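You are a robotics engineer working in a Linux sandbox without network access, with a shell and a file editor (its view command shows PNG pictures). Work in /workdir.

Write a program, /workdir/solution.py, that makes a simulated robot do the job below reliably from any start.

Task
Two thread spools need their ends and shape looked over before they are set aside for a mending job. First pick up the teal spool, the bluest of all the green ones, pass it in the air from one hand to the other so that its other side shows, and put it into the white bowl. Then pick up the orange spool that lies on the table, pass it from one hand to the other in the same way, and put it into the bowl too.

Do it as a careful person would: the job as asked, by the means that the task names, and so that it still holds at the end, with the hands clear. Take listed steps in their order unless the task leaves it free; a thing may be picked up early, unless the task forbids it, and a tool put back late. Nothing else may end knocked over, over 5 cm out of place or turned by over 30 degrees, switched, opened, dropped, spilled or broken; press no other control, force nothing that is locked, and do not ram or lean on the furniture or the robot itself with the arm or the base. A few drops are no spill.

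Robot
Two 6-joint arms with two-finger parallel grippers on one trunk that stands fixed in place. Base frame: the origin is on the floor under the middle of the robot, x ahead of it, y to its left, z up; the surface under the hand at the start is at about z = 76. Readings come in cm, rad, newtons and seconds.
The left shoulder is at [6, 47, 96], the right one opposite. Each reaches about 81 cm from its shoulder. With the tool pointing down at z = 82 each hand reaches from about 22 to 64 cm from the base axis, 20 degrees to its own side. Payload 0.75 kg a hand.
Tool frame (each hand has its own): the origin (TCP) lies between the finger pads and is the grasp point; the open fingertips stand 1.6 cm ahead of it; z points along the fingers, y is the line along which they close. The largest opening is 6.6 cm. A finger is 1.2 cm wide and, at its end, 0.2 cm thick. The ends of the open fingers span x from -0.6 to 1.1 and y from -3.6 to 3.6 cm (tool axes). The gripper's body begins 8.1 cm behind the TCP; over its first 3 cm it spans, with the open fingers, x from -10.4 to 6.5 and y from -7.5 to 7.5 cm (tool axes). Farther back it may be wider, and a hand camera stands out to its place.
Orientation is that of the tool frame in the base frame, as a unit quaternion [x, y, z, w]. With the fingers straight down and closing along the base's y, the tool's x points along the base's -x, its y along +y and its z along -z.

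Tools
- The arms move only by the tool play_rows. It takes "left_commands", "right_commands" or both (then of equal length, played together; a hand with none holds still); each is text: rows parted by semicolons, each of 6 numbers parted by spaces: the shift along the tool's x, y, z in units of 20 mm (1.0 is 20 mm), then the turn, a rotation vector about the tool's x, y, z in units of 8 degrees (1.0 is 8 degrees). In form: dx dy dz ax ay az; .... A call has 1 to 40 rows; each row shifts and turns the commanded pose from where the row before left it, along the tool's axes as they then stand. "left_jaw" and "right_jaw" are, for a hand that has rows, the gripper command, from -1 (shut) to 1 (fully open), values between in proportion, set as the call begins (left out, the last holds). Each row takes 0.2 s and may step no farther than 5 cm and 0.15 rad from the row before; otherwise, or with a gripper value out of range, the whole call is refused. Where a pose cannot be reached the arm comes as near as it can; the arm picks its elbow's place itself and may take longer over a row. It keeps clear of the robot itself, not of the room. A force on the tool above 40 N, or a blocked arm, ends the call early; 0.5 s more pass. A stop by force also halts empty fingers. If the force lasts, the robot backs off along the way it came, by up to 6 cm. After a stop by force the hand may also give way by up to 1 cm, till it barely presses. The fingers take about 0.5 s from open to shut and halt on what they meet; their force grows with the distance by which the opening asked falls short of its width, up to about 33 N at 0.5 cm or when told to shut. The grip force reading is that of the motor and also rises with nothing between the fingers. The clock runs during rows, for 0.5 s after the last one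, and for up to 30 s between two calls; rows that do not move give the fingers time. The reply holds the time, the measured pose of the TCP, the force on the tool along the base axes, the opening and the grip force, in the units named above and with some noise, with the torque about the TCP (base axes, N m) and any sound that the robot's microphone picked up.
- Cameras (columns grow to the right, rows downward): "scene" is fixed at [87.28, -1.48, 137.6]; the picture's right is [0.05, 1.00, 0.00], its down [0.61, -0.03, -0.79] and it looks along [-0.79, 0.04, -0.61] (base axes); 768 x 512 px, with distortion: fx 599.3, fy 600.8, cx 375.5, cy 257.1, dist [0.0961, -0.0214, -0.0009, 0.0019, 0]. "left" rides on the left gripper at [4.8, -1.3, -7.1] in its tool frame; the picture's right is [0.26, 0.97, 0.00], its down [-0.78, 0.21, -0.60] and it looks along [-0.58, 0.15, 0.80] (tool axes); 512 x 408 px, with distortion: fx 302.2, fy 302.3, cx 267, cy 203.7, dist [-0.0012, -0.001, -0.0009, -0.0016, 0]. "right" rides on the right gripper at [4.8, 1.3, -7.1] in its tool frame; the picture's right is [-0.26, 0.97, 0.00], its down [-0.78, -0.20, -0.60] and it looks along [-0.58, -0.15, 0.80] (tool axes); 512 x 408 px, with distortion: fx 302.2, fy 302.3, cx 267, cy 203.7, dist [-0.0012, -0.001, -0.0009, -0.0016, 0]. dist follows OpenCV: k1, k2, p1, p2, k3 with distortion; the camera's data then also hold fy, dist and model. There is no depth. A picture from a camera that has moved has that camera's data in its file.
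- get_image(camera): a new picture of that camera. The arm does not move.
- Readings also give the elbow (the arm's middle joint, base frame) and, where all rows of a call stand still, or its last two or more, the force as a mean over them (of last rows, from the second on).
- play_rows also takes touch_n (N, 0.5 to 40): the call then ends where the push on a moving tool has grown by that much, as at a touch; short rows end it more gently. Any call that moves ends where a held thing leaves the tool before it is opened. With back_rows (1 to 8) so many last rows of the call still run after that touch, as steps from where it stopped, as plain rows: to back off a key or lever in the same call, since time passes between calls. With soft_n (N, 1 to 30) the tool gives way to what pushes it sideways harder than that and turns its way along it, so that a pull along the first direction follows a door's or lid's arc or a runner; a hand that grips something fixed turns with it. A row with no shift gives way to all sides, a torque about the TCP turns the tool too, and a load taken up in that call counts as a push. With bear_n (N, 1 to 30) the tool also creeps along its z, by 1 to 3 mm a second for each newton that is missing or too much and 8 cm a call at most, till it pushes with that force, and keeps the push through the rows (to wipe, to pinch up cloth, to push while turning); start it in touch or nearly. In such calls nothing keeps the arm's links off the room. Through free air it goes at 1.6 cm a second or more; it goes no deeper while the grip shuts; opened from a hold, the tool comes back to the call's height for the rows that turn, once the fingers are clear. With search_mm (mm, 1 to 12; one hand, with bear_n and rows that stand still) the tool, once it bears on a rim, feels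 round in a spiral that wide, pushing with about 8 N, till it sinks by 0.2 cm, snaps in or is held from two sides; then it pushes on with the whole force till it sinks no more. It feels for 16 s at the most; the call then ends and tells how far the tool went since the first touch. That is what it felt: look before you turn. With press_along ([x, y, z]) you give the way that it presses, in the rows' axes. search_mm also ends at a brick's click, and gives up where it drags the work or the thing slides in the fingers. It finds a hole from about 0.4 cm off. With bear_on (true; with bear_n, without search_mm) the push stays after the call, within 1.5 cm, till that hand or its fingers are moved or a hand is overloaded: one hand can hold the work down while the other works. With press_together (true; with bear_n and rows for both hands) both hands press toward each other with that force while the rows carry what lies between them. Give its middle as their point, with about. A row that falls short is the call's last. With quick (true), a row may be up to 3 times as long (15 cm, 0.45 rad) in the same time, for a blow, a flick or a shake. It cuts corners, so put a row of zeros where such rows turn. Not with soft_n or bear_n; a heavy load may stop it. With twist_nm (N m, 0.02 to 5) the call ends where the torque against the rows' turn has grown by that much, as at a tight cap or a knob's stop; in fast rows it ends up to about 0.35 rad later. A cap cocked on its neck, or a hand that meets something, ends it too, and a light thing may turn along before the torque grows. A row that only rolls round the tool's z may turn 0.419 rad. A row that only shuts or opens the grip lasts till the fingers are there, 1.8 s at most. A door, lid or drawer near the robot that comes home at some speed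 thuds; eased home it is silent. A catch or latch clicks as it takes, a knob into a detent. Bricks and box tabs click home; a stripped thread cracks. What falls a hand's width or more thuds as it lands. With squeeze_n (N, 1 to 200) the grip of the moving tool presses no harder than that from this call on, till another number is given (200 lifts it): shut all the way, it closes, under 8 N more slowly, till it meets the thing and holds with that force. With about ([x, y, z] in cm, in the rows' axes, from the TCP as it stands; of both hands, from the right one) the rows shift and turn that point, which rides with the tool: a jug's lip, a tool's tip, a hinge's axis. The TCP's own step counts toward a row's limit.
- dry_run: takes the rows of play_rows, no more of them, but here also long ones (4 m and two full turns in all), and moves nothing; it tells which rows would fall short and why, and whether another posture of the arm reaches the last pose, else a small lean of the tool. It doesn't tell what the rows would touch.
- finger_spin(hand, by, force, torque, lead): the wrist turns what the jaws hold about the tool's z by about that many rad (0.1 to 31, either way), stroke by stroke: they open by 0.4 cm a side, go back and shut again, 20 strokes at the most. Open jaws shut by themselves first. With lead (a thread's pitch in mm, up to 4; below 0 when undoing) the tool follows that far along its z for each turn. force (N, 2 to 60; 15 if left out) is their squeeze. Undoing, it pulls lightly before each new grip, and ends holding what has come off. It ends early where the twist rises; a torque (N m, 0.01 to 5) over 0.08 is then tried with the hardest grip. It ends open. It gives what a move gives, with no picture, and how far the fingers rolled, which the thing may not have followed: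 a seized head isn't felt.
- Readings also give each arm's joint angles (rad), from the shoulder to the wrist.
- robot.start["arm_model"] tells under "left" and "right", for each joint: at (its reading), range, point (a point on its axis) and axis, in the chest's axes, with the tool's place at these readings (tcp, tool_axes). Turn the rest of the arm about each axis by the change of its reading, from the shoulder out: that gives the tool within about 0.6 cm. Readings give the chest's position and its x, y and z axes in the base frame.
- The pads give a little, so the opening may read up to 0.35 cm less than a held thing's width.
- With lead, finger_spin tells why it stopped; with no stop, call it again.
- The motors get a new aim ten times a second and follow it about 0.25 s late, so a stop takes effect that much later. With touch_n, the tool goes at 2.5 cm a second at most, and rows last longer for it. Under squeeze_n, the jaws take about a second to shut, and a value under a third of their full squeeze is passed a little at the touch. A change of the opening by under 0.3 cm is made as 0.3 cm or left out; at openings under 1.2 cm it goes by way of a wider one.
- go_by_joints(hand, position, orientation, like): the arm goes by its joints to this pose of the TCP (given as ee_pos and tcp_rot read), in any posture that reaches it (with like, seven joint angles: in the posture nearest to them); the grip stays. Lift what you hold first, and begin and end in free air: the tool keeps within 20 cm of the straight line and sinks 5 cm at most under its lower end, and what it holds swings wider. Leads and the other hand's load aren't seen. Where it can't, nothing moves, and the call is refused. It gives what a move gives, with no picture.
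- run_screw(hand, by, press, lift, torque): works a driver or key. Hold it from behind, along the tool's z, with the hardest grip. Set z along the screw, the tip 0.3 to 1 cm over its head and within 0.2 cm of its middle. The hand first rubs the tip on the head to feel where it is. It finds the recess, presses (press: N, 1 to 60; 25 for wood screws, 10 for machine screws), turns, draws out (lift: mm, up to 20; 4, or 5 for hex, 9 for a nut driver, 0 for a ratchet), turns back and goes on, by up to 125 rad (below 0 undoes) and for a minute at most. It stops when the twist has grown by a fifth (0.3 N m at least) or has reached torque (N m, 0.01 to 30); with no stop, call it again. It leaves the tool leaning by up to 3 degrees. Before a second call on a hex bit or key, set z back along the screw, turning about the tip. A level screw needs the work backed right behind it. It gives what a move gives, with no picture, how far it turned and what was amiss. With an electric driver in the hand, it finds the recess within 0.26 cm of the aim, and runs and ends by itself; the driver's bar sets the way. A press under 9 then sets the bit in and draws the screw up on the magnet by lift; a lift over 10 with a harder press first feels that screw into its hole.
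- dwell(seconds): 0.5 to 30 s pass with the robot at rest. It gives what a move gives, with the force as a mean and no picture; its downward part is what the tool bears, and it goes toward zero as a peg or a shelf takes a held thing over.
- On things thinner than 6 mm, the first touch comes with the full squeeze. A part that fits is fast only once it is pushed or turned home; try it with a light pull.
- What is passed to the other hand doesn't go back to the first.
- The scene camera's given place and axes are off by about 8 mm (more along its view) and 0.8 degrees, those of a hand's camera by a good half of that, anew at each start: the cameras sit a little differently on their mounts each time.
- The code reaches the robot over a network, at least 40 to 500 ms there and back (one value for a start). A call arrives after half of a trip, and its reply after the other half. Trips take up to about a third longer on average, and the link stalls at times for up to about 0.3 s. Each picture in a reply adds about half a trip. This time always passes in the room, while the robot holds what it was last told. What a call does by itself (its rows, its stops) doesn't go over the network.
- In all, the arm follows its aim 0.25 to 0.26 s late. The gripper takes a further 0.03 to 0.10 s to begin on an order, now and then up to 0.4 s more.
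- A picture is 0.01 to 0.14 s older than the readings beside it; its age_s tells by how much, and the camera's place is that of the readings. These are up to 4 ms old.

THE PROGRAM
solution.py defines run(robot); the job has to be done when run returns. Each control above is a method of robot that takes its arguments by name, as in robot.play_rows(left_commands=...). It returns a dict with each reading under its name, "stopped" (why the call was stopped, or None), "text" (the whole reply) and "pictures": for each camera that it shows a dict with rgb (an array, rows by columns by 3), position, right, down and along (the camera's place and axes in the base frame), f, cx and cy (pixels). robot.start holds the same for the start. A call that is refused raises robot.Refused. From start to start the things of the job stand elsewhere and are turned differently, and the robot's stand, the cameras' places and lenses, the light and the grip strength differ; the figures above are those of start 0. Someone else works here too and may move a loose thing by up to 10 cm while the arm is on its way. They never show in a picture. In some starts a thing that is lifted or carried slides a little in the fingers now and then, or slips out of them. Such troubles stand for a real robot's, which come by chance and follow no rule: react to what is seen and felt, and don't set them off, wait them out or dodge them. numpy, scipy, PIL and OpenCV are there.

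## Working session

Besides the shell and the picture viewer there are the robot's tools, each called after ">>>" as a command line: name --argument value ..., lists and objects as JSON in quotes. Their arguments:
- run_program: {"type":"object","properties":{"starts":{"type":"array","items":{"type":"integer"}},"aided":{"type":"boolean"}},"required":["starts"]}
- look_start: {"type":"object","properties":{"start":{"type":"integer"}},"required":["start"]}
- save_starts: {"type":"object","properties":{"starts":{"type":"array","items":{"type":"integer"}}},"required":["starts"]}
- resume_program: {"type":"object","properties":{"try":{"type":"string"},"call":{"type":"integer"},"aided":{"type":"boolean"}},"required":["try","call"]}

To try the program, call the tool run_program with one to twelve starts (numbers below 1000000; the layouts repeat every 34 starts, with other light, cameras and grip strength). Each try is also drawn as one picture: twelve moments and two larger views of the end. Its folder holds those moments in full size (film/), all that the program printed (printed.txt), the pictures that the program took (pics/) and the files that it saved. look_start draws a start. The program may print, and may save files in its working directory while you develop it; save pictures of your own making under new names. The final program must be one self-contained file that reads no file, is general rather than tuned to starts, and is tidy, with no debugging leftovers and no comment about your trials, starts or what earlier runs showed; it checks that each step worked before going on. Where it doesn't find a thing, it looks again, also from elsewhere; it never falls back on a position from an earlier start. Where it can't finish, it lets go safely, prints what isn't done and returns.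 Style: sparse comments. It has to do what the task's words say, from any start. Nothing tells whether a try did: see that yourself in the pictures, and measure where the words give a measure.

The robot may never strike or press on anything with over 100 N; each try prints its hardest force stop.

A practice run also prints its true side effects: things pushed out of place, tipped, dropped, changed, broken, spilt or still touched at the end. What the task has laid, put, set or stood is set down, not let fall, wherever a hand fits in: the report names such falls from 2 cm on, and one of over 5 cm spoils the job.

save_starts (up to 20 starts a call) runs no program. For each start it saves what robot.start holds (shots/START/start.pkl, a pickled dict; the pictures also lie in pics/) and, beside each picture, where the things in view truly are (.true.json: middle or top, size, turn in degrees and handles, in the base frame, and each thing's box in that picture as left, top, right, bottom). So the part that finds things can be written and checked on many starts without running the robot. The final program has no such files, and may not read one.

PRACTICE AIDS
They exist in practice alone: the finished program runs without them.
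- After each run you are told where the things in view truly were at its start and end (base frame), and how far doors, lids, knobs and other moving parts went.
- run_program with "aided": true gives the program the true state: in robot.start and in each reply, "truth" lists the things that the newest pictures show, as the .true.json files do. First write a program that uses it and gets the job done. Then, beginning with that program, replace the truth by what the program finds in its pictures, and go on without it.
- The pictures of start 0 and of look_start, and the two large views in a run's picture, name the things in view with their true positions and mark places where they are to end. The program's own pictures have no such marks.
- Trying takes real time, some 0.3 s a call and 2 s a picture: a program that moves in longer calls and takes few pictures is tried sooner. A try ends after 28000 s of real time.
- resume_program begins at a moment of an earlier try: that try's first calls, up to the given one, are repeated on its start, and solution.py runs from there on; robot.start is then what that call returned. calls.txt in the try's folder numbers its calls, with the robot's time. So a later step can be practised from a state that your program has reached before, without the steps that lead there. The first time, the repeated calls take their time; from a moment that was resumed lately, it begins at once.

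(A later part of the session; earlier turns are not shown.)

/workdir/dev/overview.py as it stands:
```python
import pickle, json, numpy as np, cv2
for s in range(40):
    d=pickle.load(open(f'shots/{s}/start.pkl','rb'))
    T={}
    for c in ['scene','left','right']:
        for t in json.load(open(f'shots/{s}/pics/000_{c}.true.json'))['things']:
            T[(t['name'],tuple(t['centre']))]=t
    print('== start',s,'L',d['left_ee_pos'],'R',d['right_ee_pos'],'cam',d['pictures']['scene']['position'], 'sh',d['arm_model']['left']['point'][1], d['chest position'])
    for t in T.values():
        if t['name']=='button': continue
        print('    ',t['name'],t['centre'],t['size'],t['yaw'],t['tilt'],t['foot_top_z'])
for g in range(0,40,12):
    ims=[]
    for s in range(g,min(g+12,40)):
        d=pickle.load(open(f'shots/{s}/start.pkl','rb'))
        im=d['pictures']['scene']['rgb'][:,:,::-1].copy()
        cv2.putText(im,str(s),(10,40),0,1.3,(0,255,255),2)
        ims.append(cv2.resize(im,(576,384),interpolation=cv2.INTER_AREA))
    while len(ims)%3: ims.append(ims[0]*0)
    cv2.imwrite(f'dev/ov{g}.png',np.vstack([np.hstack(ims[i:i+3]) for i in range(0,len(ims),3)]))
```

```bash
cd /workdir; sed -i "s/t\['size'\],t\['yaw'\],t\['tilt'\],t\['foot_top_z'\]/t.get('size'),t.get('yaw'),t.get('tilt'),t.get('foot_top_z')/" dev/overview.py; python3 dev/overview.py > dev/overview.txt; grep -E "==|^     thread spool|bowl" dev/overview.txt | cut -c1-150 | sed -n 45,200p | sed 's/thread spool/sp/; s/damping //; s/sh \[.*//' ; grep -v "==" dev/overview.txt | sed 's/\[.*//' | sort | uniq -c
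```

```text
== start 11 L [31.92, 15.37, 106.53] R [33.3, -12.04, 103.97] cam [ -8.44  42.74 146.46] 
     sp [44.6, -8.4, 77.8] [3.5, 3.5, 5.6] -60.0 90 [76.0, 79.5]
     bowl [29.5, 5.7, 78.6] [12.0, 11.7, 5.1] 6.0 0 [76.0, 81.1]
     sp [44.5, 5.5, 77.4] [2.9, 2.9, 5.8] -60.0 90 [76.0, 78.9]
== start 12 L [26.6, 11.59, 108.07] R [37.64, -18.29, 99.72] cam [ 81.37 -20.43 144.85] 
     sp [49.6, -8.4, 77.8] [3.5, 3.5, 5.6] -60.0 90 [76.0, 79.5]
     bowl [36.5, 3.3, 78.6] [12.0, 11.7, 5.1] -27.0 0 [76.0, 81.1]
     sp [49.5, 5.5, 77.4] [2.9, 2.9, 5.8] -60.0 90 [76.0, 78.9]
== start 13 L [36.62, 20.28, 103.74] R [34.1, -9.39, 99.72] cam [ 80.86 -25.86 137.92] 
     sp [44.6, -8.4, 77.8] [3.5, 3.5, 5.6] -60.0 90 [76.0, 79.5]
     bowl [30.6, 10.1, 78.6] [12.0, 11.7, 5.1] 19.0 0 [76.0, 81.1]
     sp [44.5, 5.5, 77.4] [2.9, 2.9, 5.8] -60.0 90 [76.0, 78.9]
== start 14 L [33.5, 11.44, 104.12] R [30.28, -18.35, 111.54] cam [ 86.16   4.2  141.62] 
     sp [44.6, -18.4, 77.8] [3.5, 3.5, 5.6] -60.0 90 [76.0, 79.5]
     bowl [31.6, 2.9, 78.6] [12.0, 11.7, 5.1] -174.0 0 [76.0, 81.1]
     sp [44.5, -4.5, 77.4] [2.9, 2.9, 5.8] -60.0 90 [76.0, 78.9]
== start 15 L [34.5, 8.05, 104.21] R [35.83, -21.64, 106.76] cam [ 89.68  39.01 170.08] 
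     sp [44.6, -13.4, 77.8] [3.5, 3.5, 5.6] -60.0 90 [76.0, 79.5]
     bowl [29.0, -0.1, 78.6] [12.0, 11.7, 5.1] 133.0 0 [76.0, 81.1]
     sp [44.5, 0.5, 77.4] [2.9, 2.9, 5.8] -60.0 90 [76.0, 78.9]
== start 16 L [28.3, 6.44, 104.92] R [29.2, -20.09, 111.3] cam [ 70.34 -31.24 152.08] 
     sp [49.6, -13.4, 77.8] [3.5, 3.5, 5.6] -60.0 90 [76.0, 79.5]
     bowl [33.8, -4.4, 78.6] [12.0, 11.7, 5.1] 11.0 0 [76.0, 81.1]
     sp [49.5, 0.5, 77.4] [2.9, 2.9, 5.8] -60.0 90 [76.0, 78.9]
== start 17 L [32.15, 14.9, 105.99] R [32.49, -14.03, 104.67] cam [ 77.4   31.94 138.37] 
     sp [44.6, -8.4, 77.8] [3.5, 3.5, 5.6] -60.0 90 [76.0, 79.5]
     bowl [30.3, 4.8, 78.6] [12.0, 11.7, 5.1] 117.0 0 [76.0, 81.1]
     sp [44.5, 5.5, 77.4] [2.9, 2.9, 5.8] -60.0 90 [76.0, 78.9]
== start 18 L [35.0, 5.57, 99.53] R [28.48, -20.97, 111.67] cam [ 78.1   -9.61 148.7 ] 
     sp [44.6, -18.4, 77.8] [3.5, 3.5, 5.6] -60.0 90 [76.0, 79.5]
     bowl [32.3, -7.1, 78.6] [12.0, 11.7, 5.1] -19.0 0 [76.0, 81.1]
     sp [44.5, -4.5, 77.4] [2.9, 2.9, 5.8] -60.0 90 [76.0, 78.9]
== start 19 L [31.91, 15.42, 106.13] R [26.87, -10.96, 108.59] cam [ 78.64 -30.72 136.9 ] 
     sp [44.6, -8.4, 77.8] [3.5, 3.5, 5.6] -60.0 90 [76.0, 79.5]
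     bowl [30.2, 10.4, 78.6] [12.0, 11.7, 5.1] 35.0 0 [76.0, 81.1]
     sp [44.5, 5.5, 77.4] [2.9, 2.9, 5.8] -60.0 90 [76.0, 78.9]
== start 20 L [34.12, 9.4, 102.06] R [37.22, -19.08, 99.74] cam [ 82.99  -7.15 148.03] 
     sp [49.6, -13.4, 77.8] [3.5, 3.5, 5.6] -60.0 90 [76.0, 79.5]
     bowl [34.3, -0.5, 78.6] [12.0, 11.7, 5.1] -137.0 0 [76.0, 81.1]
     sp [49.5, 0.5, 77.4] [2.9, 2.9, 5.8] -60.0 90 [76.0, 78.9]
== start 21 L [27.07, 10.51, 106.22] R [31.77, -15.76, 108.22] cam [ 83.31   6.27 142.36] 
     sp [44.6, -13.4, 77.8] [3.5, 3.5, 5.6] -60.0 90 [76.0, 79.5]
     bowl [31.7, 1.2, 78.6] [12.0, 11.7, 5.1] -159.0 0 [76.0, 81.1]
     sp [44.5, 0.5, 77.4] [2.9, 2.9, 5.8] -60.0 90 [76.0, 78.9]
== start 22 L [33.48, 11.63, 103.55] R [32.88, -13.06, 103.65] cam [ -5.13  41.81 143.49] 
     sp [44.6, -8.4, 77.8] [3.5, 3.5, 5.6] -60.0 90 [76.0, 79.5]
     bowl [32.5, 3.0, 78.6] [12.0, 11.7, 5.1] -10.0 0 [76.0, 81.1]
     sp [44.5, 5.5, 77.4] [2.9, 2.9, 5.8] -60.0 90 [76.0, 78.9]
== start 23 L [39.06, 26.74, 102.77] R [34.41, -8.18, 103.44] cam [ 75.06   3.64 152.79] 
     sp [44.6, -3.4, 77.8] [3.5, 3.5, 5.6] -60.0 90 [76.0, 79.5]
     bowl [31.9, 7.4, 78.6] [12.0, 11.7, 5.1] -154.0 0 [76.0, 81.1]
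     sp [44.5, 10.5, 77.4] [2.9, 2.9, 5.8] -60.0 90 [76.0, 78.9]
== start 24 L [31.13, 17.02, 109.1] R [37.5, -18.48, 102.1] cam [ 77.23  41.01 134.58] 
     sp [49.6, -8.4, 77.8] [3.5, 3.5, 5.6] -60.0 90 [76.0, 79.5]
     bowl [36.6, 5.5, 78.6] [12.0, 11.7, 5.1] 19.0 0 [76.0, 81.1]
     sp [49.5, 5.5, 77.4] [2.9, 2.9, 5.8] -60.0 90 [76.0, 78.9]
== start 25 L [27.73, 8.56, 105.06] R [34.54, -23.55, 103.16] cam [ 62.37  48.06 129.94] 
     sp [49.6, -13.4, 77.8] [3.5, 3.5, 5.6] -60.0 90 [76.0, 79.5]
     bowl [36.4, -0.2, 78.6] [12.0, 11.7, 5.1] -72.0 0 [76.0, 81.1]
     sp [49.5, 0.5, 77.4] [2.9, 2.9, 5.8] -60.0 90 [76.0, 78.9]
== start 26 L [34.48, 23.71, 104.71] R [27.12, -10.13, 106.83] cam [ 92.57   8.46 137.32] 
     sp [49.6, -3.4, 77.8] [3.5, 3.5, 5.6] -60.0 90 [76.0, 79.5]
     bowl [36.6, 9.5, 78.6] [12.0, 11.7, 5.1] 63.0 0 [76.0, 81.1]
     sp [49.5, 10.5, 77.4] [2.9, 2.9, 5.8] -60.0 90 [76.0, 78.9]
== start 27 L [32.56, 13.98, 99.69] R [32.12, -14.91, 106.3] cam [  0.83  35.74 153.14] 
     sp [44.6, -8.4, 77.8] [3.5, 3.5, 5.6] -60.0 90 [76.0, 79.5]
     bowl [31.6, 8.5, 78.6] [12.0, 11.7, 5.1] 171.0 0 [76.0, 81.1]
     sp [44.5, 5.5, 77.4] [2.9, 2.9, 5.8] -60.0 90 [76.0, 78.9]
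== start 28 L [32.49, 14.09, 103.24] R [35.84, -21.51, 104.1] cam [ 79.06 -13.99 151.23] 
     sp [49.6, -13.4, 77.8] [3.5, 3.5, 5.6] -60.0 90 [76.0, 79.5]
     bowl [33.2, 2.5, 78.6] [12.0, 11.7, 5.1] 86.0 0 [76.0, 81.1]
     sp [49.5, 0.5, 77.4] [2.9, 2.9, 5.8] -60.0 90 [76.0, 78.9]
== start 29 L [33.52, 11.49, 102.13] R [36.86, -19.85, 102.31] cam [ 84.03  -1.   141.38] 
     sp [44.6, -13.4, 77.8] [3.5, 3.5, 5.6] -60.0 90 [76.0, 79.5]
     bowl [33.4, 0.4, 78.6] [12.0, 11.7, 5.1] 94.0 0 [76.0, 81.1]
     sp [44.5, 0.5, 77.4] [2.9, 2.9, 5.8] -60.0 90 [76.0, 78.9]
== start 30 L [25.99, 12.96, 110.18] R [33.85, -10.33, 102.18] cam [ 91.03 -15.31 135.78] 
     sp [49.6, -8.4, 77.8] [3.5, 3.5, 5.6] -60.0 90 [76.0, 79.5]
     bowl [35.6, 4.1, 78.6] [12.0, 11.7, 5.1] -40.0 0 [76.0, 81.1]
     sp [49.5, 5.5, 77.4] [2.9, 2.9, 5.8] -60.0 90 [76.0, 78.9]
== start 31 L [33.4, 11.65, 99.66] R [26.65, -11.47, 107.79] cam [ 70.86 -37.62 148.14] 
     sp [49.6, -13.4, 77.8] [3.5, 3.5, 5.6] -60.0 90 [76.0, 79.5]
     bowl [33.8, 5.4, 78.6] [12.0, 11.7, 5.1] 148.0 0 [76.0, 81.1]
     sp [49.5, 0.5, 77.4] [2.9, 2.9, 5.8] -60.0 90 [76.0, 78.9]
== start 32 L [30.39, 18.2, 111.09] R [33.55, -11.36, 99.69] cam [ 73.86  31.81 142.94] 
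     sp [44.6, -3.4, 77.8] [3.5, 3.5, 5.6] -60.0 90 [76.0, 79.5]
     bowl [33.0, 8.8, 78.6] [12.0, 11.7, 5.1] 90.0 0 [76.0, 81.1]
     sp [44.5, 10.5, 77.4] [2.9, 2.9, 5.8] -60.0 90 [76.0, 78.9]
== start 33 L [36.08, 21.22, 104.53] R [32.34, -14.33, 106.27] cam [ -8.08 -40.83 138.86] 
     sp [49.6, -8.4, 77.8] [3.5, 3.5, 5.6] -60.0 90 [76.0, 79.5]
     bowl [37.2, 10.9, 78.6] [12.0, 11.7, 5.1] -180.0 0 [76.0, 81.1]
     sp [49.5, 5.5, 77.4] [2.9, 2.9, 5.8] -60.0 90 [76.0, 78.9]
== start 34 L [33.71, 10.79, 99.63] R [33.63, -11.02, 102.61] cam [-13.03  42.72 136.4 ] 
     sp [44.6, -8.4, 77.8] [3.5, 3.5, 5.6] -60.0 90 [76.0, 79.5]
     bowl [32.9, 3.1, 78.6] [12.0, 11.7, 5.1] -79.0 0 [76.0, 81.1]
     sp [44.5, 5.5, 77.4] [2.9, 2.9, 5.8] -60.0 90 [76.0, 78.9]
== start 35 L [32.26, 14.61, 101.72] R [26.91, -10.79, 107.49] cam [ 57.61 -52.2  138.35] 
     sp [49.6, -8.4, 77.8] [3.5, 3.5, 5.6] -60.0 90 [76.0, 79.5]
     bowl [35.8, 8.4, 78.6] [12.0, 11.7, 5.1] 59.0 0 [76.0, 81.1]
     sp [49.5, 5.5, 77.4] [2.9, 2.9, 5.8] -60.0 90 [76.0, 78.9]
== start 36 L [33.99, 9.9, 99.64] R [36.5, -20.5, 104.78] cam [ 83.21 -23.7  137.96] 
     sp [44.6, -13.4, 77.8] [3.5, 3.5, 5.6] -60.0 90 [76.0, 79.5]
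     bowl [29.3, -4.1, 78.6] [12.0, 11.7, 5.1] -169.0 0 [76.0, 81.1]
     sp [44.5, 0.5, 77.4] [2.9, 2.9, 5.8] -60.0 90 [76.0, 78.9]
== start 37 L [33.97, 24.45, 106.53] R [33.38, -11.79, 99.64] cam [ 85.85  21.46 136.99] 
     sp [44.6, -3.4, 77.8] [3.5, 3.5, 5.6] -60.0 90 [76.0, 79.5]
     bowl [31.3, 9.4, 78.6] [12.0, 11.7, 5.1] 171.0 0 [76.0, 81.1]
     sp [44.5, 10.5, 77.4] [2.9, 2.9, 5.8] -60.0 90 [76.0, 78.9]
== start 38 L [32.31, 14.5, 105.58] R [32.56, -13.91, 99.69] cam [ 69.28 -29.66 150.79] 
     sp [49.6, -8.4, 77.8] [3.5, 3.5, 5.6] -60.0 90 [76.0, 79.5]
     bowl [36.3, 2.2, 78.6] [12.0, 11.7, 5.1] -135.0 0 [76.0, 81.1]
     sp [49.5, 5.5, 77.4] [2.9, 2.9, 5.8] -60.0 90 [76.0, 78.9]
== start 39 L [32.28, 14.59, 104.23] R [33.02, -12.61, 99.67] cam [ 63.76 -24.49 151.65] 
     sp [44.6, -3.4, 77.8] [3.5, 3.5, 5.6] -60.0 90 [76.0, 79.5]
     bowl [31.3, 6.7, 78.6] [12.0, 11.7, 5.1] -133.0 0 [76.0, 81.1]
     sp [44.5, 10.5, 77.4] [2.9, 2.9, 5.8] -60.0 90 [76.0, 78.9]
     29      button tray 
     40      damping bowl 
     12      felt patch 
     91      forest green thread spool 
     15      leaf green thread spool 
     29      lint roller 
      3      lint roller drum 
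     38      moss green thread spool 
      2      snap fastener 
     12      tailors chalk 
     43      taped bottle green thread spool 
     13      taped forest green thread spool 
      7      taped jade green thread spool 
      1      taped leaf green thread spool 
     80      thread spool 
```

View /workdir/dev/ov0.png

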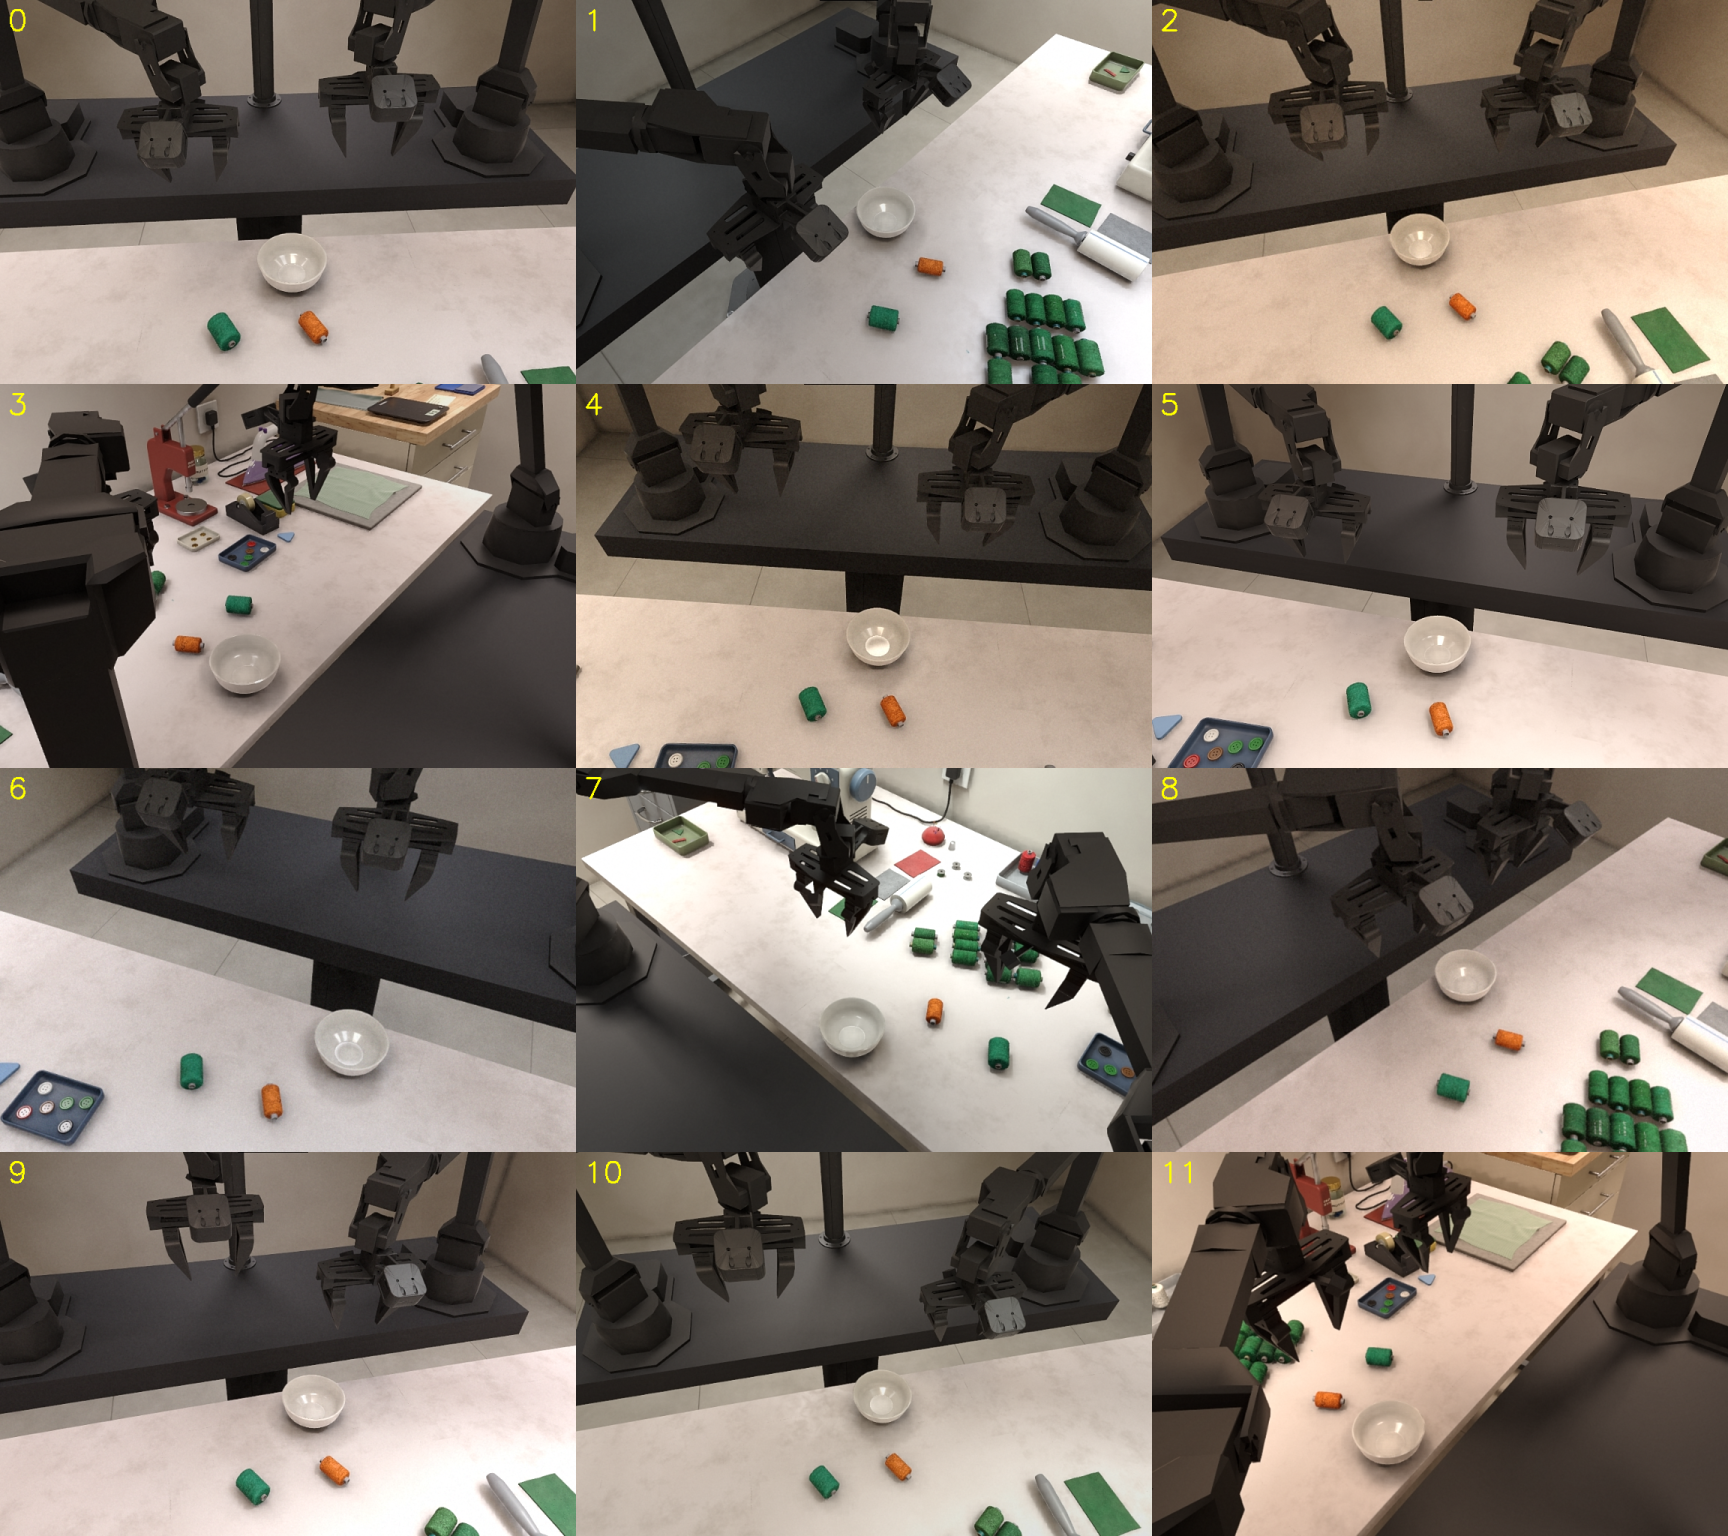

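View /workdir/dev/ov24.png

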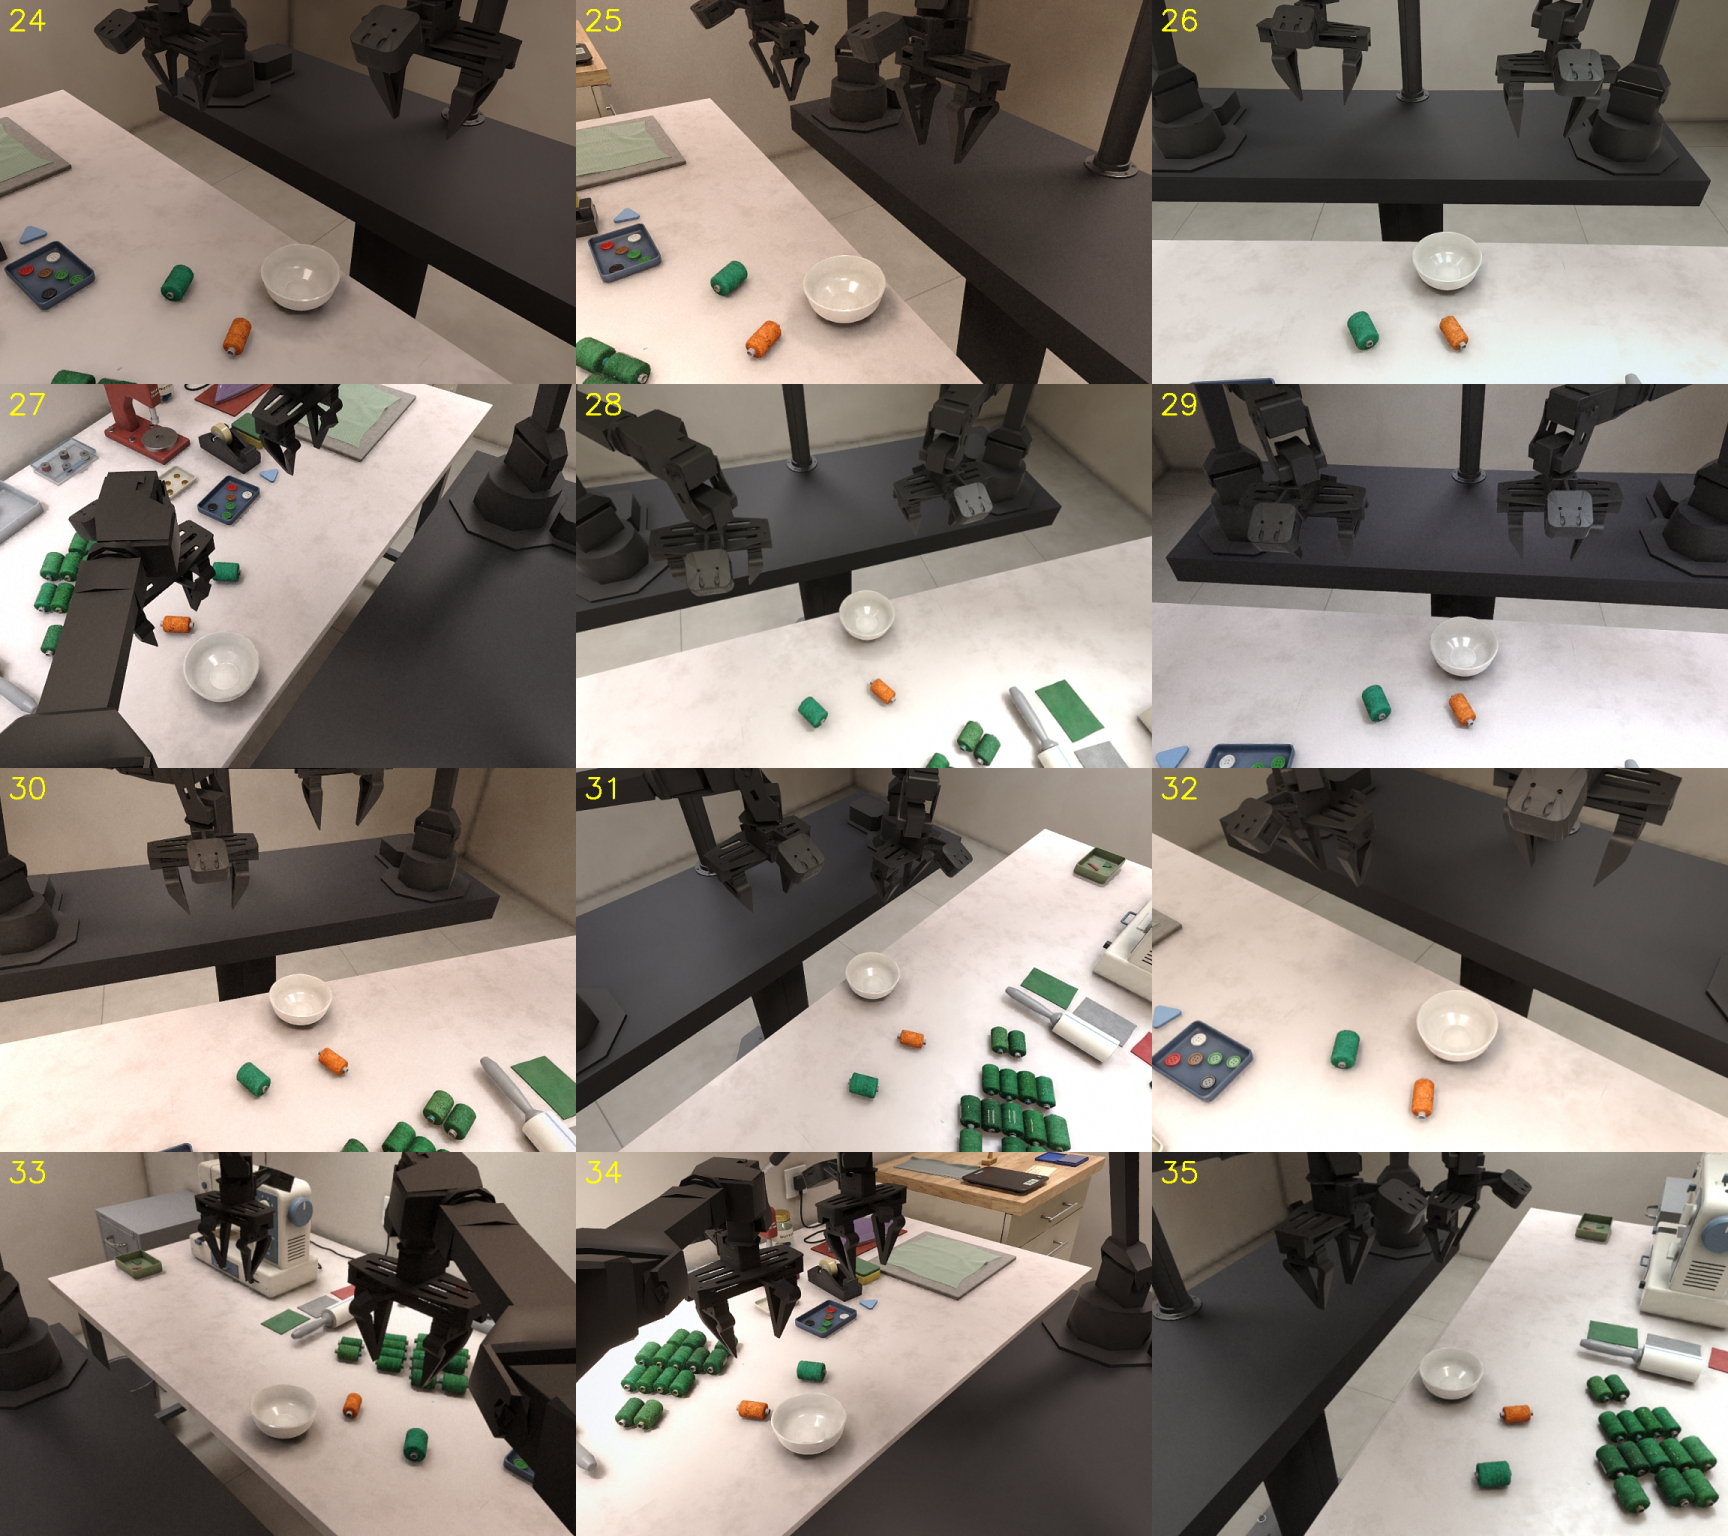

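```bash
cd /workdir; python3 -c "
import pickle, cv2, numpy as np
ims=[]
for s in [0,7,24]:
    d=pickle.load(open(f'shots/{s}/start.pkl','rb'))
    ims.append(np.hstack([d['pictures'][c]['rgb'][:,:,::-1] for c in ['left','right']]))
cv2.imwrite('dev/h.png',np.vstack(ims))
"
```

```text
(no output)
```

View /workdir/dev/h.png

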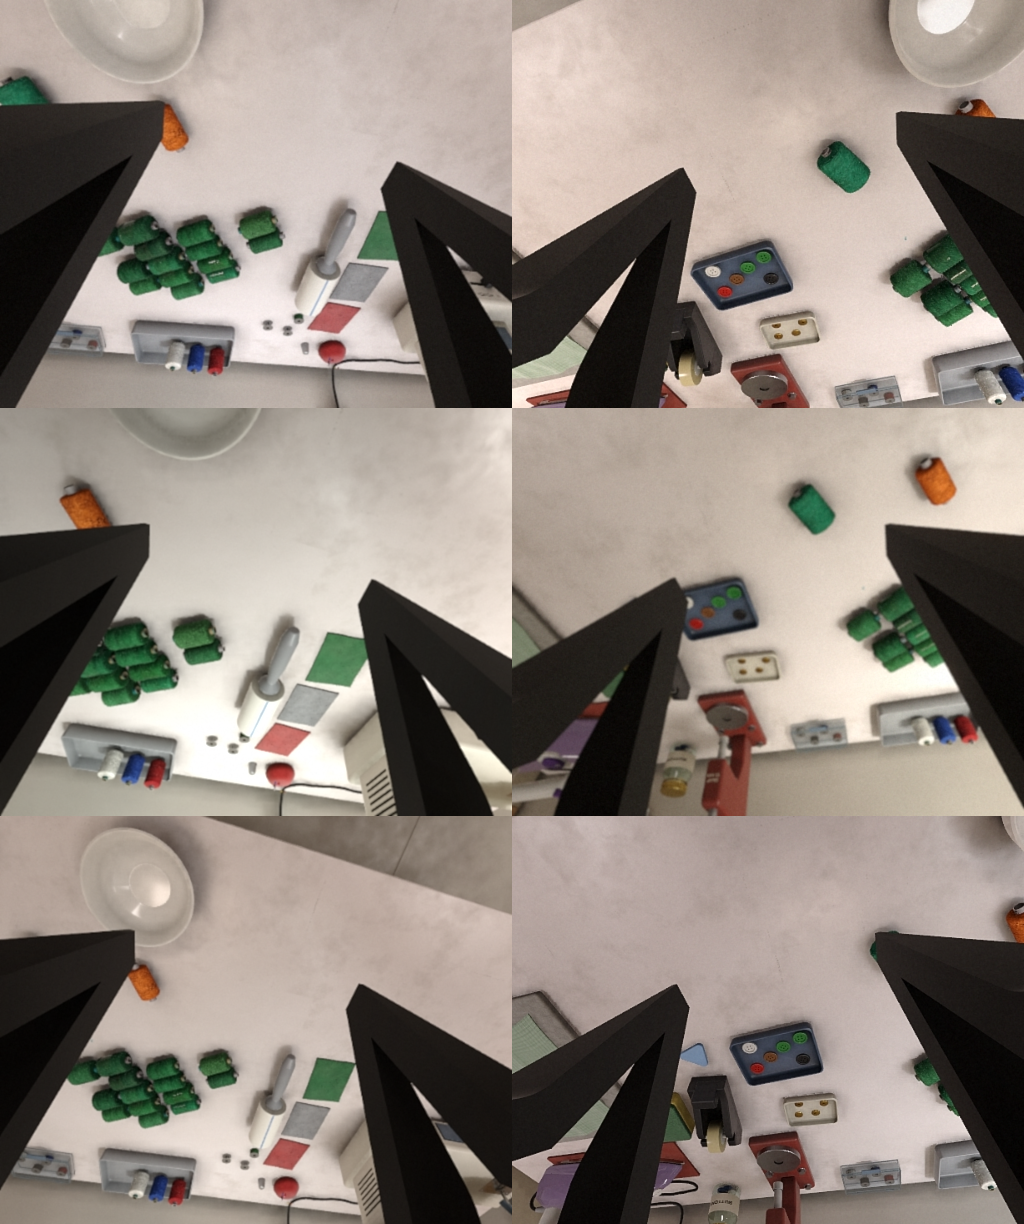

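```bash
cd /workdir; cat > dev/kin.py <<'EOF'
import numpy as np, pickle
from scipy.spatial.transform import Rotation as Rot
def rv(v): return Rot.from_rotvec(v).as_matrix()
class Arm:
    def __init__(s, start, side):
        m=start['arm_model'][side]
        s.keep=[i for i,a in enumerate(m['axis']) if np.linalg.norm(a)>0.5]
        C=np.array(start['chest axes']).T; c=np.array(start['chest position'])
        s.at=np.array(m['at'])[s.keep]
        s.ax=np.array(m['axis'])[s.keep]@C.T; s.ax/=np.linalg.norm(s.ax,axis=1)[:,None]
        s.pt=np.array(m['point'])[s.keep]@C.T+c
        s.rng=np.array(m['range'])[s.keep]
        s.p0=C@np.array(m['tcp'])+c
        s.R0=Rot.from_matrix(C@np.array(m['tool_axes']).T).as_matrix()
    def fk(s,q,full=False):
        R=np.eye(3); t=np.zeros(3); A=[];P=[]
        for a,p,d in zip(s.ax,s.pt,q-s.at):
            A.append(R@a);P.append(R@p+t)
            r=rv(a*d); t=R@(p-r@p)+t; R=R@r
        if full: return R@s.p0+t,R@s.R0,np.array(A),np.array(P)
        return R@s.p0+t,R@s.R0
    def ik(s,p,R,q,it=60):
        q=q.copy()
        for i in range(it):
            pp,RR,A,P=s.fk(q,True)
            e=np.r_[(p-pp)/20,Rot.from_matrix(R@RR.T).as_rotvec()]
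            if np.linalg.norm(e)<1e-4: break
            J=np.vstack([np.cross(A,pp-P).T/20,A.T])
            dq=J.T@np.linalg.solve(J@J.T+1e-3*np.eye(6),e)
            q=np.clip(q+dq*min(1,0.4/np.abs(dq).max()),s.rng[:,0],s.rng[:,1])
        return q,np.linalg.norm(e)
def frame(x,z):
    z=np.array(z,float);z/=np.linalg.norm(z);x=np.array(x,float);x-=z*(x@z);x/=np.linalg.norm(x)
    return np.c_[x,np.cross(z,x),z]
if __name__=='__main__':
    np.set_printoptions(precision=2,suppress=True,linewidth=150)
    d=pickle.load(open('shots/0/start.pkl','rb'))
    for side,sg in (('left',1),('right',-1)):
        a=Arm(d,side)
        for P in ([42,0,92],[35,0,92]):
          for x in ([-1,0,0],[1,0,0],[0,0,1],[0,0,-1]):
            R=frame(x,[0,-sg,0]); q=a.at.copy(); p0,R0=a.fk(q)
            w=Rot.from_matrix(R0.T@R).as_rotvec(); mn=9
            for t in np.linspace(0,1,30):
                q,e=a.ik(p0+(np.array(P)-p0)*t,R0@rv(w*t),q); mn=min(mn,abs(q[4]))
            print(side,P,x,q,round(e,3),round(mn,2))
EOF
python3 dev/kin.py
```

```text
left [42, 0, 92] [-1, 0, 0] [ 0.64  0.74  1.65  2.07  1.15 -0.94] 0.0 0.77
left [42, 0, 92] [1, 0, 0] [0.64 0.74 1.65 2.08 1.15 2.21] 0.0 1.15
left [42, 0, 92] [0, 0, 1] [0.64 0.74 1.65 2.08 1.15 0.63] 0.0 1.12
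left [42, 0, 92] [0, 0, -1] [ 0.64  0.74  1.65  2.07  1.15 -2.51] 0.0 0.3
left [35, 0, 92] [-1, 0, 0] [ 0.75  0.63  1.9   2.22  1.17 -1.1 ] 0.0 0.7
left [35, 0, 92] [1, 0, 0] [0.75 0.63 1.9  2.23 1.17 2.04] 0.0 1.17
left [35, 0, 92] [0, 0, 1] [0.75 0.63 1.9  2.22 1.17 0.47] 0.0 1.07
left [35, 0, 92] [0, 0, -1] [ 0.75  0.63  1.9   2.22  1.17 -2.67] 0.0 0.22
right [42, 0, 92] [-1, 0, 0] [ 0.64  0.74  1.65  2.07  1.15 -0.94] 0.0 0.75
right [42, 0, 92] [1, 0, 0] [0.64 0.74 1.65 2.08 1.15 2.2 ] 0.0 1.15
right [42, 0, 92] [0, 0, 1] [0.64 0.74 1.65 2.08 1.15 0.63] 0.0 1.11
right [42, 0, 92] [0, 0, -1] [ 0.64  0.74  1.65  2.07  1.15 -2.51] 0.0 0.28
right [35, 0, 92] [-1, 0, 0] [ 0.75  0.63  1.9   2.22  1.17 -1.1 ] 0.0 0.68
right [35, 0, 92] [1, 0, 0] [0.75 0.63 1.9  2.22 1.17 2.04] 0.0 1.17
right [35, 0, 92] [0, 0, 1] [0.75 0.63 1.9  2.22 1.17 0.47] 0.0 1.06
right [35, 0, 92] [0, 0, -1] [ 0.75  0.63  1.9   2.22  1.17 -2.67] 0.0 0.2
```

```bash
cd /workdir; cat > dev/lib0.py <<'EOF'
import numpy as np, pickle, os, time
from scipy.spatial.transform import Rotation as Rot
EOF
sed -n '3,/^if __name__/p' dev/kin.py | sed '$d' >> dev/lib0.py
cat >> dev/lib0.py <<'EOF'
np.set_printoptions(precision=2,suppress=True,linewidth=150)
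class Bot:
    def __init__(s,robot):
        s.r=robot; s.last=robot.start; s.log=[robot.start]
        s.arm={h:Arm(robot.start,h) for h in ('left','right')}
        s.cmd={h:s.pose(h) for h in s.arm}
    def pose(s,h): return np.array(s.last[h+'_ee_pos']),Rot.from_quat(s.last[h+'_tcp_rot']).as_matrix()
    def q(s,h): return np.array(s.last[h+'_joint angles'])[s.arm[h].keep]
    def rec(s,r):
        s.log.append(r)
        if 'left_ee_pos' in r: s.last=r
        return r
    def line(s,h,p,R,n): 
        p0,R0=s.cmd[h]; w=Rot.from_matrix(R0.T@R).as_rotvec()
        return [(p0+(np.array(p)-p0)*t,R0@rv(w*t)) for t in np.arange(1,n+1)/n]
    def jline(s,h,q1,n):
        q0=s.q(h)
        return [s.arm[h].fk(q0+(q1-q0)*t) for t in np.arange(1,n+1)/n]
    def rows(s,h,path):
        p0,R0=s.cmd[h]; out=[]
        for p,R in path:
            out.append(' '.join('%.4f'%v for v in np.r_[R0.T@(p-p0)/2,np.degrees(Rot.from_matrix(R0.T@R).as_rotvec())/8])); p0,R0=p,R
        return '; '.join(out)
    def play(s,paths,**kw):
        a={h+'_commands':s.rows(h,pa) for h,pa in paths.items()}
        r=s.rec(s.r.play_rows(**a,**kw))
        for h,pa in paths.items():
            s.cmd[h]=pa[-1]; p,R=s.pose(h)
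            print('t=%.1f'%r['time_s'],h,'cmd',pa[-1][0],'err',p-pa[-1][0],np.degrees(Rot.from_matrix(R@pa[-1][1].T).as_rotvec()),'F',r[h+'_wrist_force'],'open',r[h+'_opening'],r[h+'_gripper_force'],'q',s.q(h),r['stopped'],list(r['pictures']))
        return r
    def pic(s,c): return s.rec(s.r.get_image(camera=c))
    def save(s): pickle.dump(s.log,open('log.pkl','wb'))
EOF
cp dev/lib0.py solution.py; cat >> solution.py <<'EOF'
def run(robot):
    print(os.getcwd(), [a for a in dir(robot) if not a.startswith('_')])
    b=Bot(robot)
    RL=frame([-1,0,0],[0,-1,0]); RR=frame([1,0,0],[0,1,0])
    qL,e=b.arm['left'].ik(np.array([40,12,95.]),RL,np.array([.64,.74,1.65,2.07,1.15,-.94]))
    qR,e=b.arm['right'].ik(np.array([42.6,-12,95.]),RR,np.array([.64,.74,1.65,2.07,1.15,2.2]))
    r=b.play({'left':b.jline('left',qL,30),'right':b.jline('right',qR,30)})
    print(r['text']); print(r.keys())
    r=b.pic('left'); print(r['text']); print(r.keys()); b.pic('right'); b.pic('scene')
    for y in (6,3,1.5,0):
        pa={'left':b.line('left',[40,y,95],RL,6),'right':b.line('right',[42.6,-y,95],RR,6)}
        print(robot.dry_run(**{h+'_commands':b.rows(h,p) for h,p in pa.items()})['text'])
        r=b.play(pa,left_jaw=0.5,right_jaw=0.5)
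        b.pic('left'); b.pic('right')
    b.pic('scene')
    print(r['text'])
    for x in (42.0,41.5,41.0):
        pa={'right':b.line('right',[x,0,95],RR,3)}
        print(robot.dry_run(**{h+'_commands':b.rows(h,p) for h,p in pa.items()})['text'])
    pa={'left':b.line('left',[40,8,95],RL,6),'right':b.line('right',[42.6,-8,95],RR,6)}
    b.play(pa)
    for j in (1,0.5,0,-0.5,-1):
        b.play({h:[b.cmd[h]]*3 for h in b.cmd},left_jaw=j,right_jaw=j)
        b.pic('left'); b.pic('right')
    b.save()
EOF
```

```text
(no output)
```

>>> run_program --starts '[0]' --aided true

```text
start 0: the program ran to its end; ended at 31 s after 40 calls; force stops 0; side effects: none; picture: runs/003_start0/film.png
truly, at the start (base frame, cm): thread spool middle [44.6, -8.4, 77.8], turned -60.0 degrees; damping bowl middle [32.9, 3.1, 78.6], turned -79.0 degrees; thread spool middle [44.5, 5.5, 77.4], turned -60.0 degrees; button middle [54.7, -21.2, 76.6], turned -90.0 degrees; button middle [55.8, -23.9, 76.6], turned -40.0 degrees; moss green thread spool middle [56.8, 17.8, 77.5], turned 34.0 degrees; button tray middle [57.0, -25.0, 76.9], turned -87.0 degrees; button middle [58.9, -21.6, 76.6], turned 60.0 degrees; button middle [54.9, -28.7, 76.6], turned 10.0 degrees; button middle [57.4, -26.2, 76.6], turned 110.0 degrees; forest green thread spool middle [59.6, 19.5, 77.5], turned 33.0 degrees; forest green thread spool middle [60.1, 9.4, 77.5], turned 33.0 degrees; taped bottle green thread spool middle [60.9, 1.6, 77.7], turned 34.0 degrees; leaf green thread spool middle [64.0, -3.1, 77.7], turned 33.0 degrees; button middle [59.2, -28.8, 76.6], turned 160.0 degrees; lint roller middle [61.9, 29.6, 78.5], turned 1.0 degrees
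truly, at the end (base frame, cm): thread spool middle [44.6, -8.4, 77.8], turned -60.0 degrees; damping bowl middle [32.9, 3.1, 78.6], turned -79.0 degrees; thread spool middle [44.5, 5.5, 77.4], turned -60.0 degrees; taped bottle green thread spool middle [60.9, 1.6, 77.7], turned 34.0 degrees; moss green thread spool middle [56.8, 17.8, 77.5], turned 34.0 degrees; button tray middle [57.0, -25.0, 76.9], turned -87.0 degrees; lint roller middle [61.9, 29.6, 78.5], turned 1.0 degrees; tailors chalk middle [55.2, -36.9, 76.3], turned -70.0 degrees; felt patch middle [57.0, 38.5, 76.1], turned -85.0 degrees
truly, parts that move: snap press lever turns from 0 (shut) to 32 (open) degrees: -0 at the start, -0 to -0 on the way, -0 at the end; press ram slides from 0 (shut) to 39 (open) mm: -0 at the start, -0 to -0 on the way, -0 at the end
.129, -0.923]
left_elbow: [23.49, 33.1, 116.9]
right_ee_pos: [42.49, -0.09, 95.36]
right_tcp_rot: [-0.706, -0.003, -0.001, 0.708]
right_wrist_force: [-12.8, -11.7, 5.8]
right_torque: [0.21, -0.1, 0.35]
right_opening: 4.99
right_gripper_force: 0.0
right_joint angles: [0.635, 0.674, 0.0, 1.644, 2.037, 1.124, 2.279]
right_elbow: [24.79, -33.1, 115.68]
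left joints allow a turn about the tool's z of: [2.094, -3.84]
right joints allow a turn about the tool's z of: [0.698, -5.236]
chest position: [-0.01, 0.01, 96.0]
chest axes: [[1.0, 0.0, 0.0], [0.0, 1.0, 0.0], [0.0, 0.0, 1.0]]
every row is in reach
every row is in reach
every row is in reach
t=20.9 left cmd [40.  8. 95.] err [ 0.16 -0.38 -1.12] [0.49 1.54 0.08] F [13.7, -8.9, -10.0] open 4.99 0.1 q [ 0.52  0.57  1.92  1.99  1.26 -0.96] None []
t=20.9 right cmd [42.6 -8.  95. ] err [ 0.12  0.31 -1.17] [-0.32  1.38 -0.24] F [14.8, 8.6, -9.6] open 4.99 0.0 q [0.48 0.62 1.83 1.95 1.26 2.23] None []
t=22.2 left cmd [40.  8. 95.] err [ 0.08 -0.33 -1.  ] [ 0.49  1.38 -0.08] F [13.3, -6.8, -10.3] open 6.6 0.1 q [ 0.52  0.57  1.93  1.99  1.26 -0.96] None []
t=22.2 right cmd [42.6 -8.  95. ] err [ 0.07  0.28 -1.12] [-0.4   1.38 -0.08] F [14.3, 8.6, -10.3] open 6.6 0.1 q [0.48 0.62 1.83 1.95 1.26 2.23] None []
t=24.3 left cmd [40.  8. 95.] err [ 0.06 -0.32 -0.97] [ 0.49  1.38 -0.08] F [5.7, -4.4, -7.6] open 4.99 0.0 q [ 0.52  0.56  1.93  1.99  1.26 -0.96] None []
t=24.3 right cmd [42.6 -8.  95. ] err [ 0.03  0.25 -1.05] [-0.4   1.38 -0.08] F [14.3, 8.3, -8.9] open 4.99 0.1 q [0.48 0.61 1.83 1.95 1.26 2.23] None []
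t=26.4 left cmd [40.  8. 95.] err [ 0.05 -0.3  -0.91] [ 0.4   1.3  -0.16] F [5.6, -3.0, -6.5] open 3.3 0.1 q [ 0.52  0.56  1.93  1.99  1.26 -0.96] None []
t=26.4 right cmd [42.6 -8.  95. ] err [ 0.    0.22 -1.04] [-0.4   1.3  -0.16] F [12.2, 8.4, -9.0] open 3.3 0.0 q [0.48 0.61 1.83 1.95 1.26 2.23] None []
t=28.4 left cmd [40.  8. 95.] err [ 0.   -0.29 -0.91] [ 0.49  1.3  -0.32] F [5.6, -3.1, -9.3] open 1.6 0.0 q [ 0.52  0.56  1.93  1.98  1.26 -0.96] None []
t=28.4 right cmd [42.6 -8.  95. ] err [ 0.02  0.16 -1.04] [-0.4   1.3  -0.16] F [9.4, 6.5, -8.5] open 1.69 0.1 q [0.48 0.61 1.84 1.95 1.26 2.23] None []
t=30.5 left cmd [40.  8. 95.] err [ 0.04 -0.25 -0.83] [ 0.4   1.13 -0.16] F [7.2, -4.1, -7.9] open 0.0 25.7 q [ 0.52  0.56  1.93  1.99  1.26 -0.96] None []
t=30.5 right cmd [42.6 -8.  95. ] err [ 0.01  0.14 -1.01] [-0.4   1.3  -0.16] F [7.3, 3.9, -7.4] open 0.0 25.7 q [0.48 0.61 1.84 1.95 1.26 2.23] None []
```

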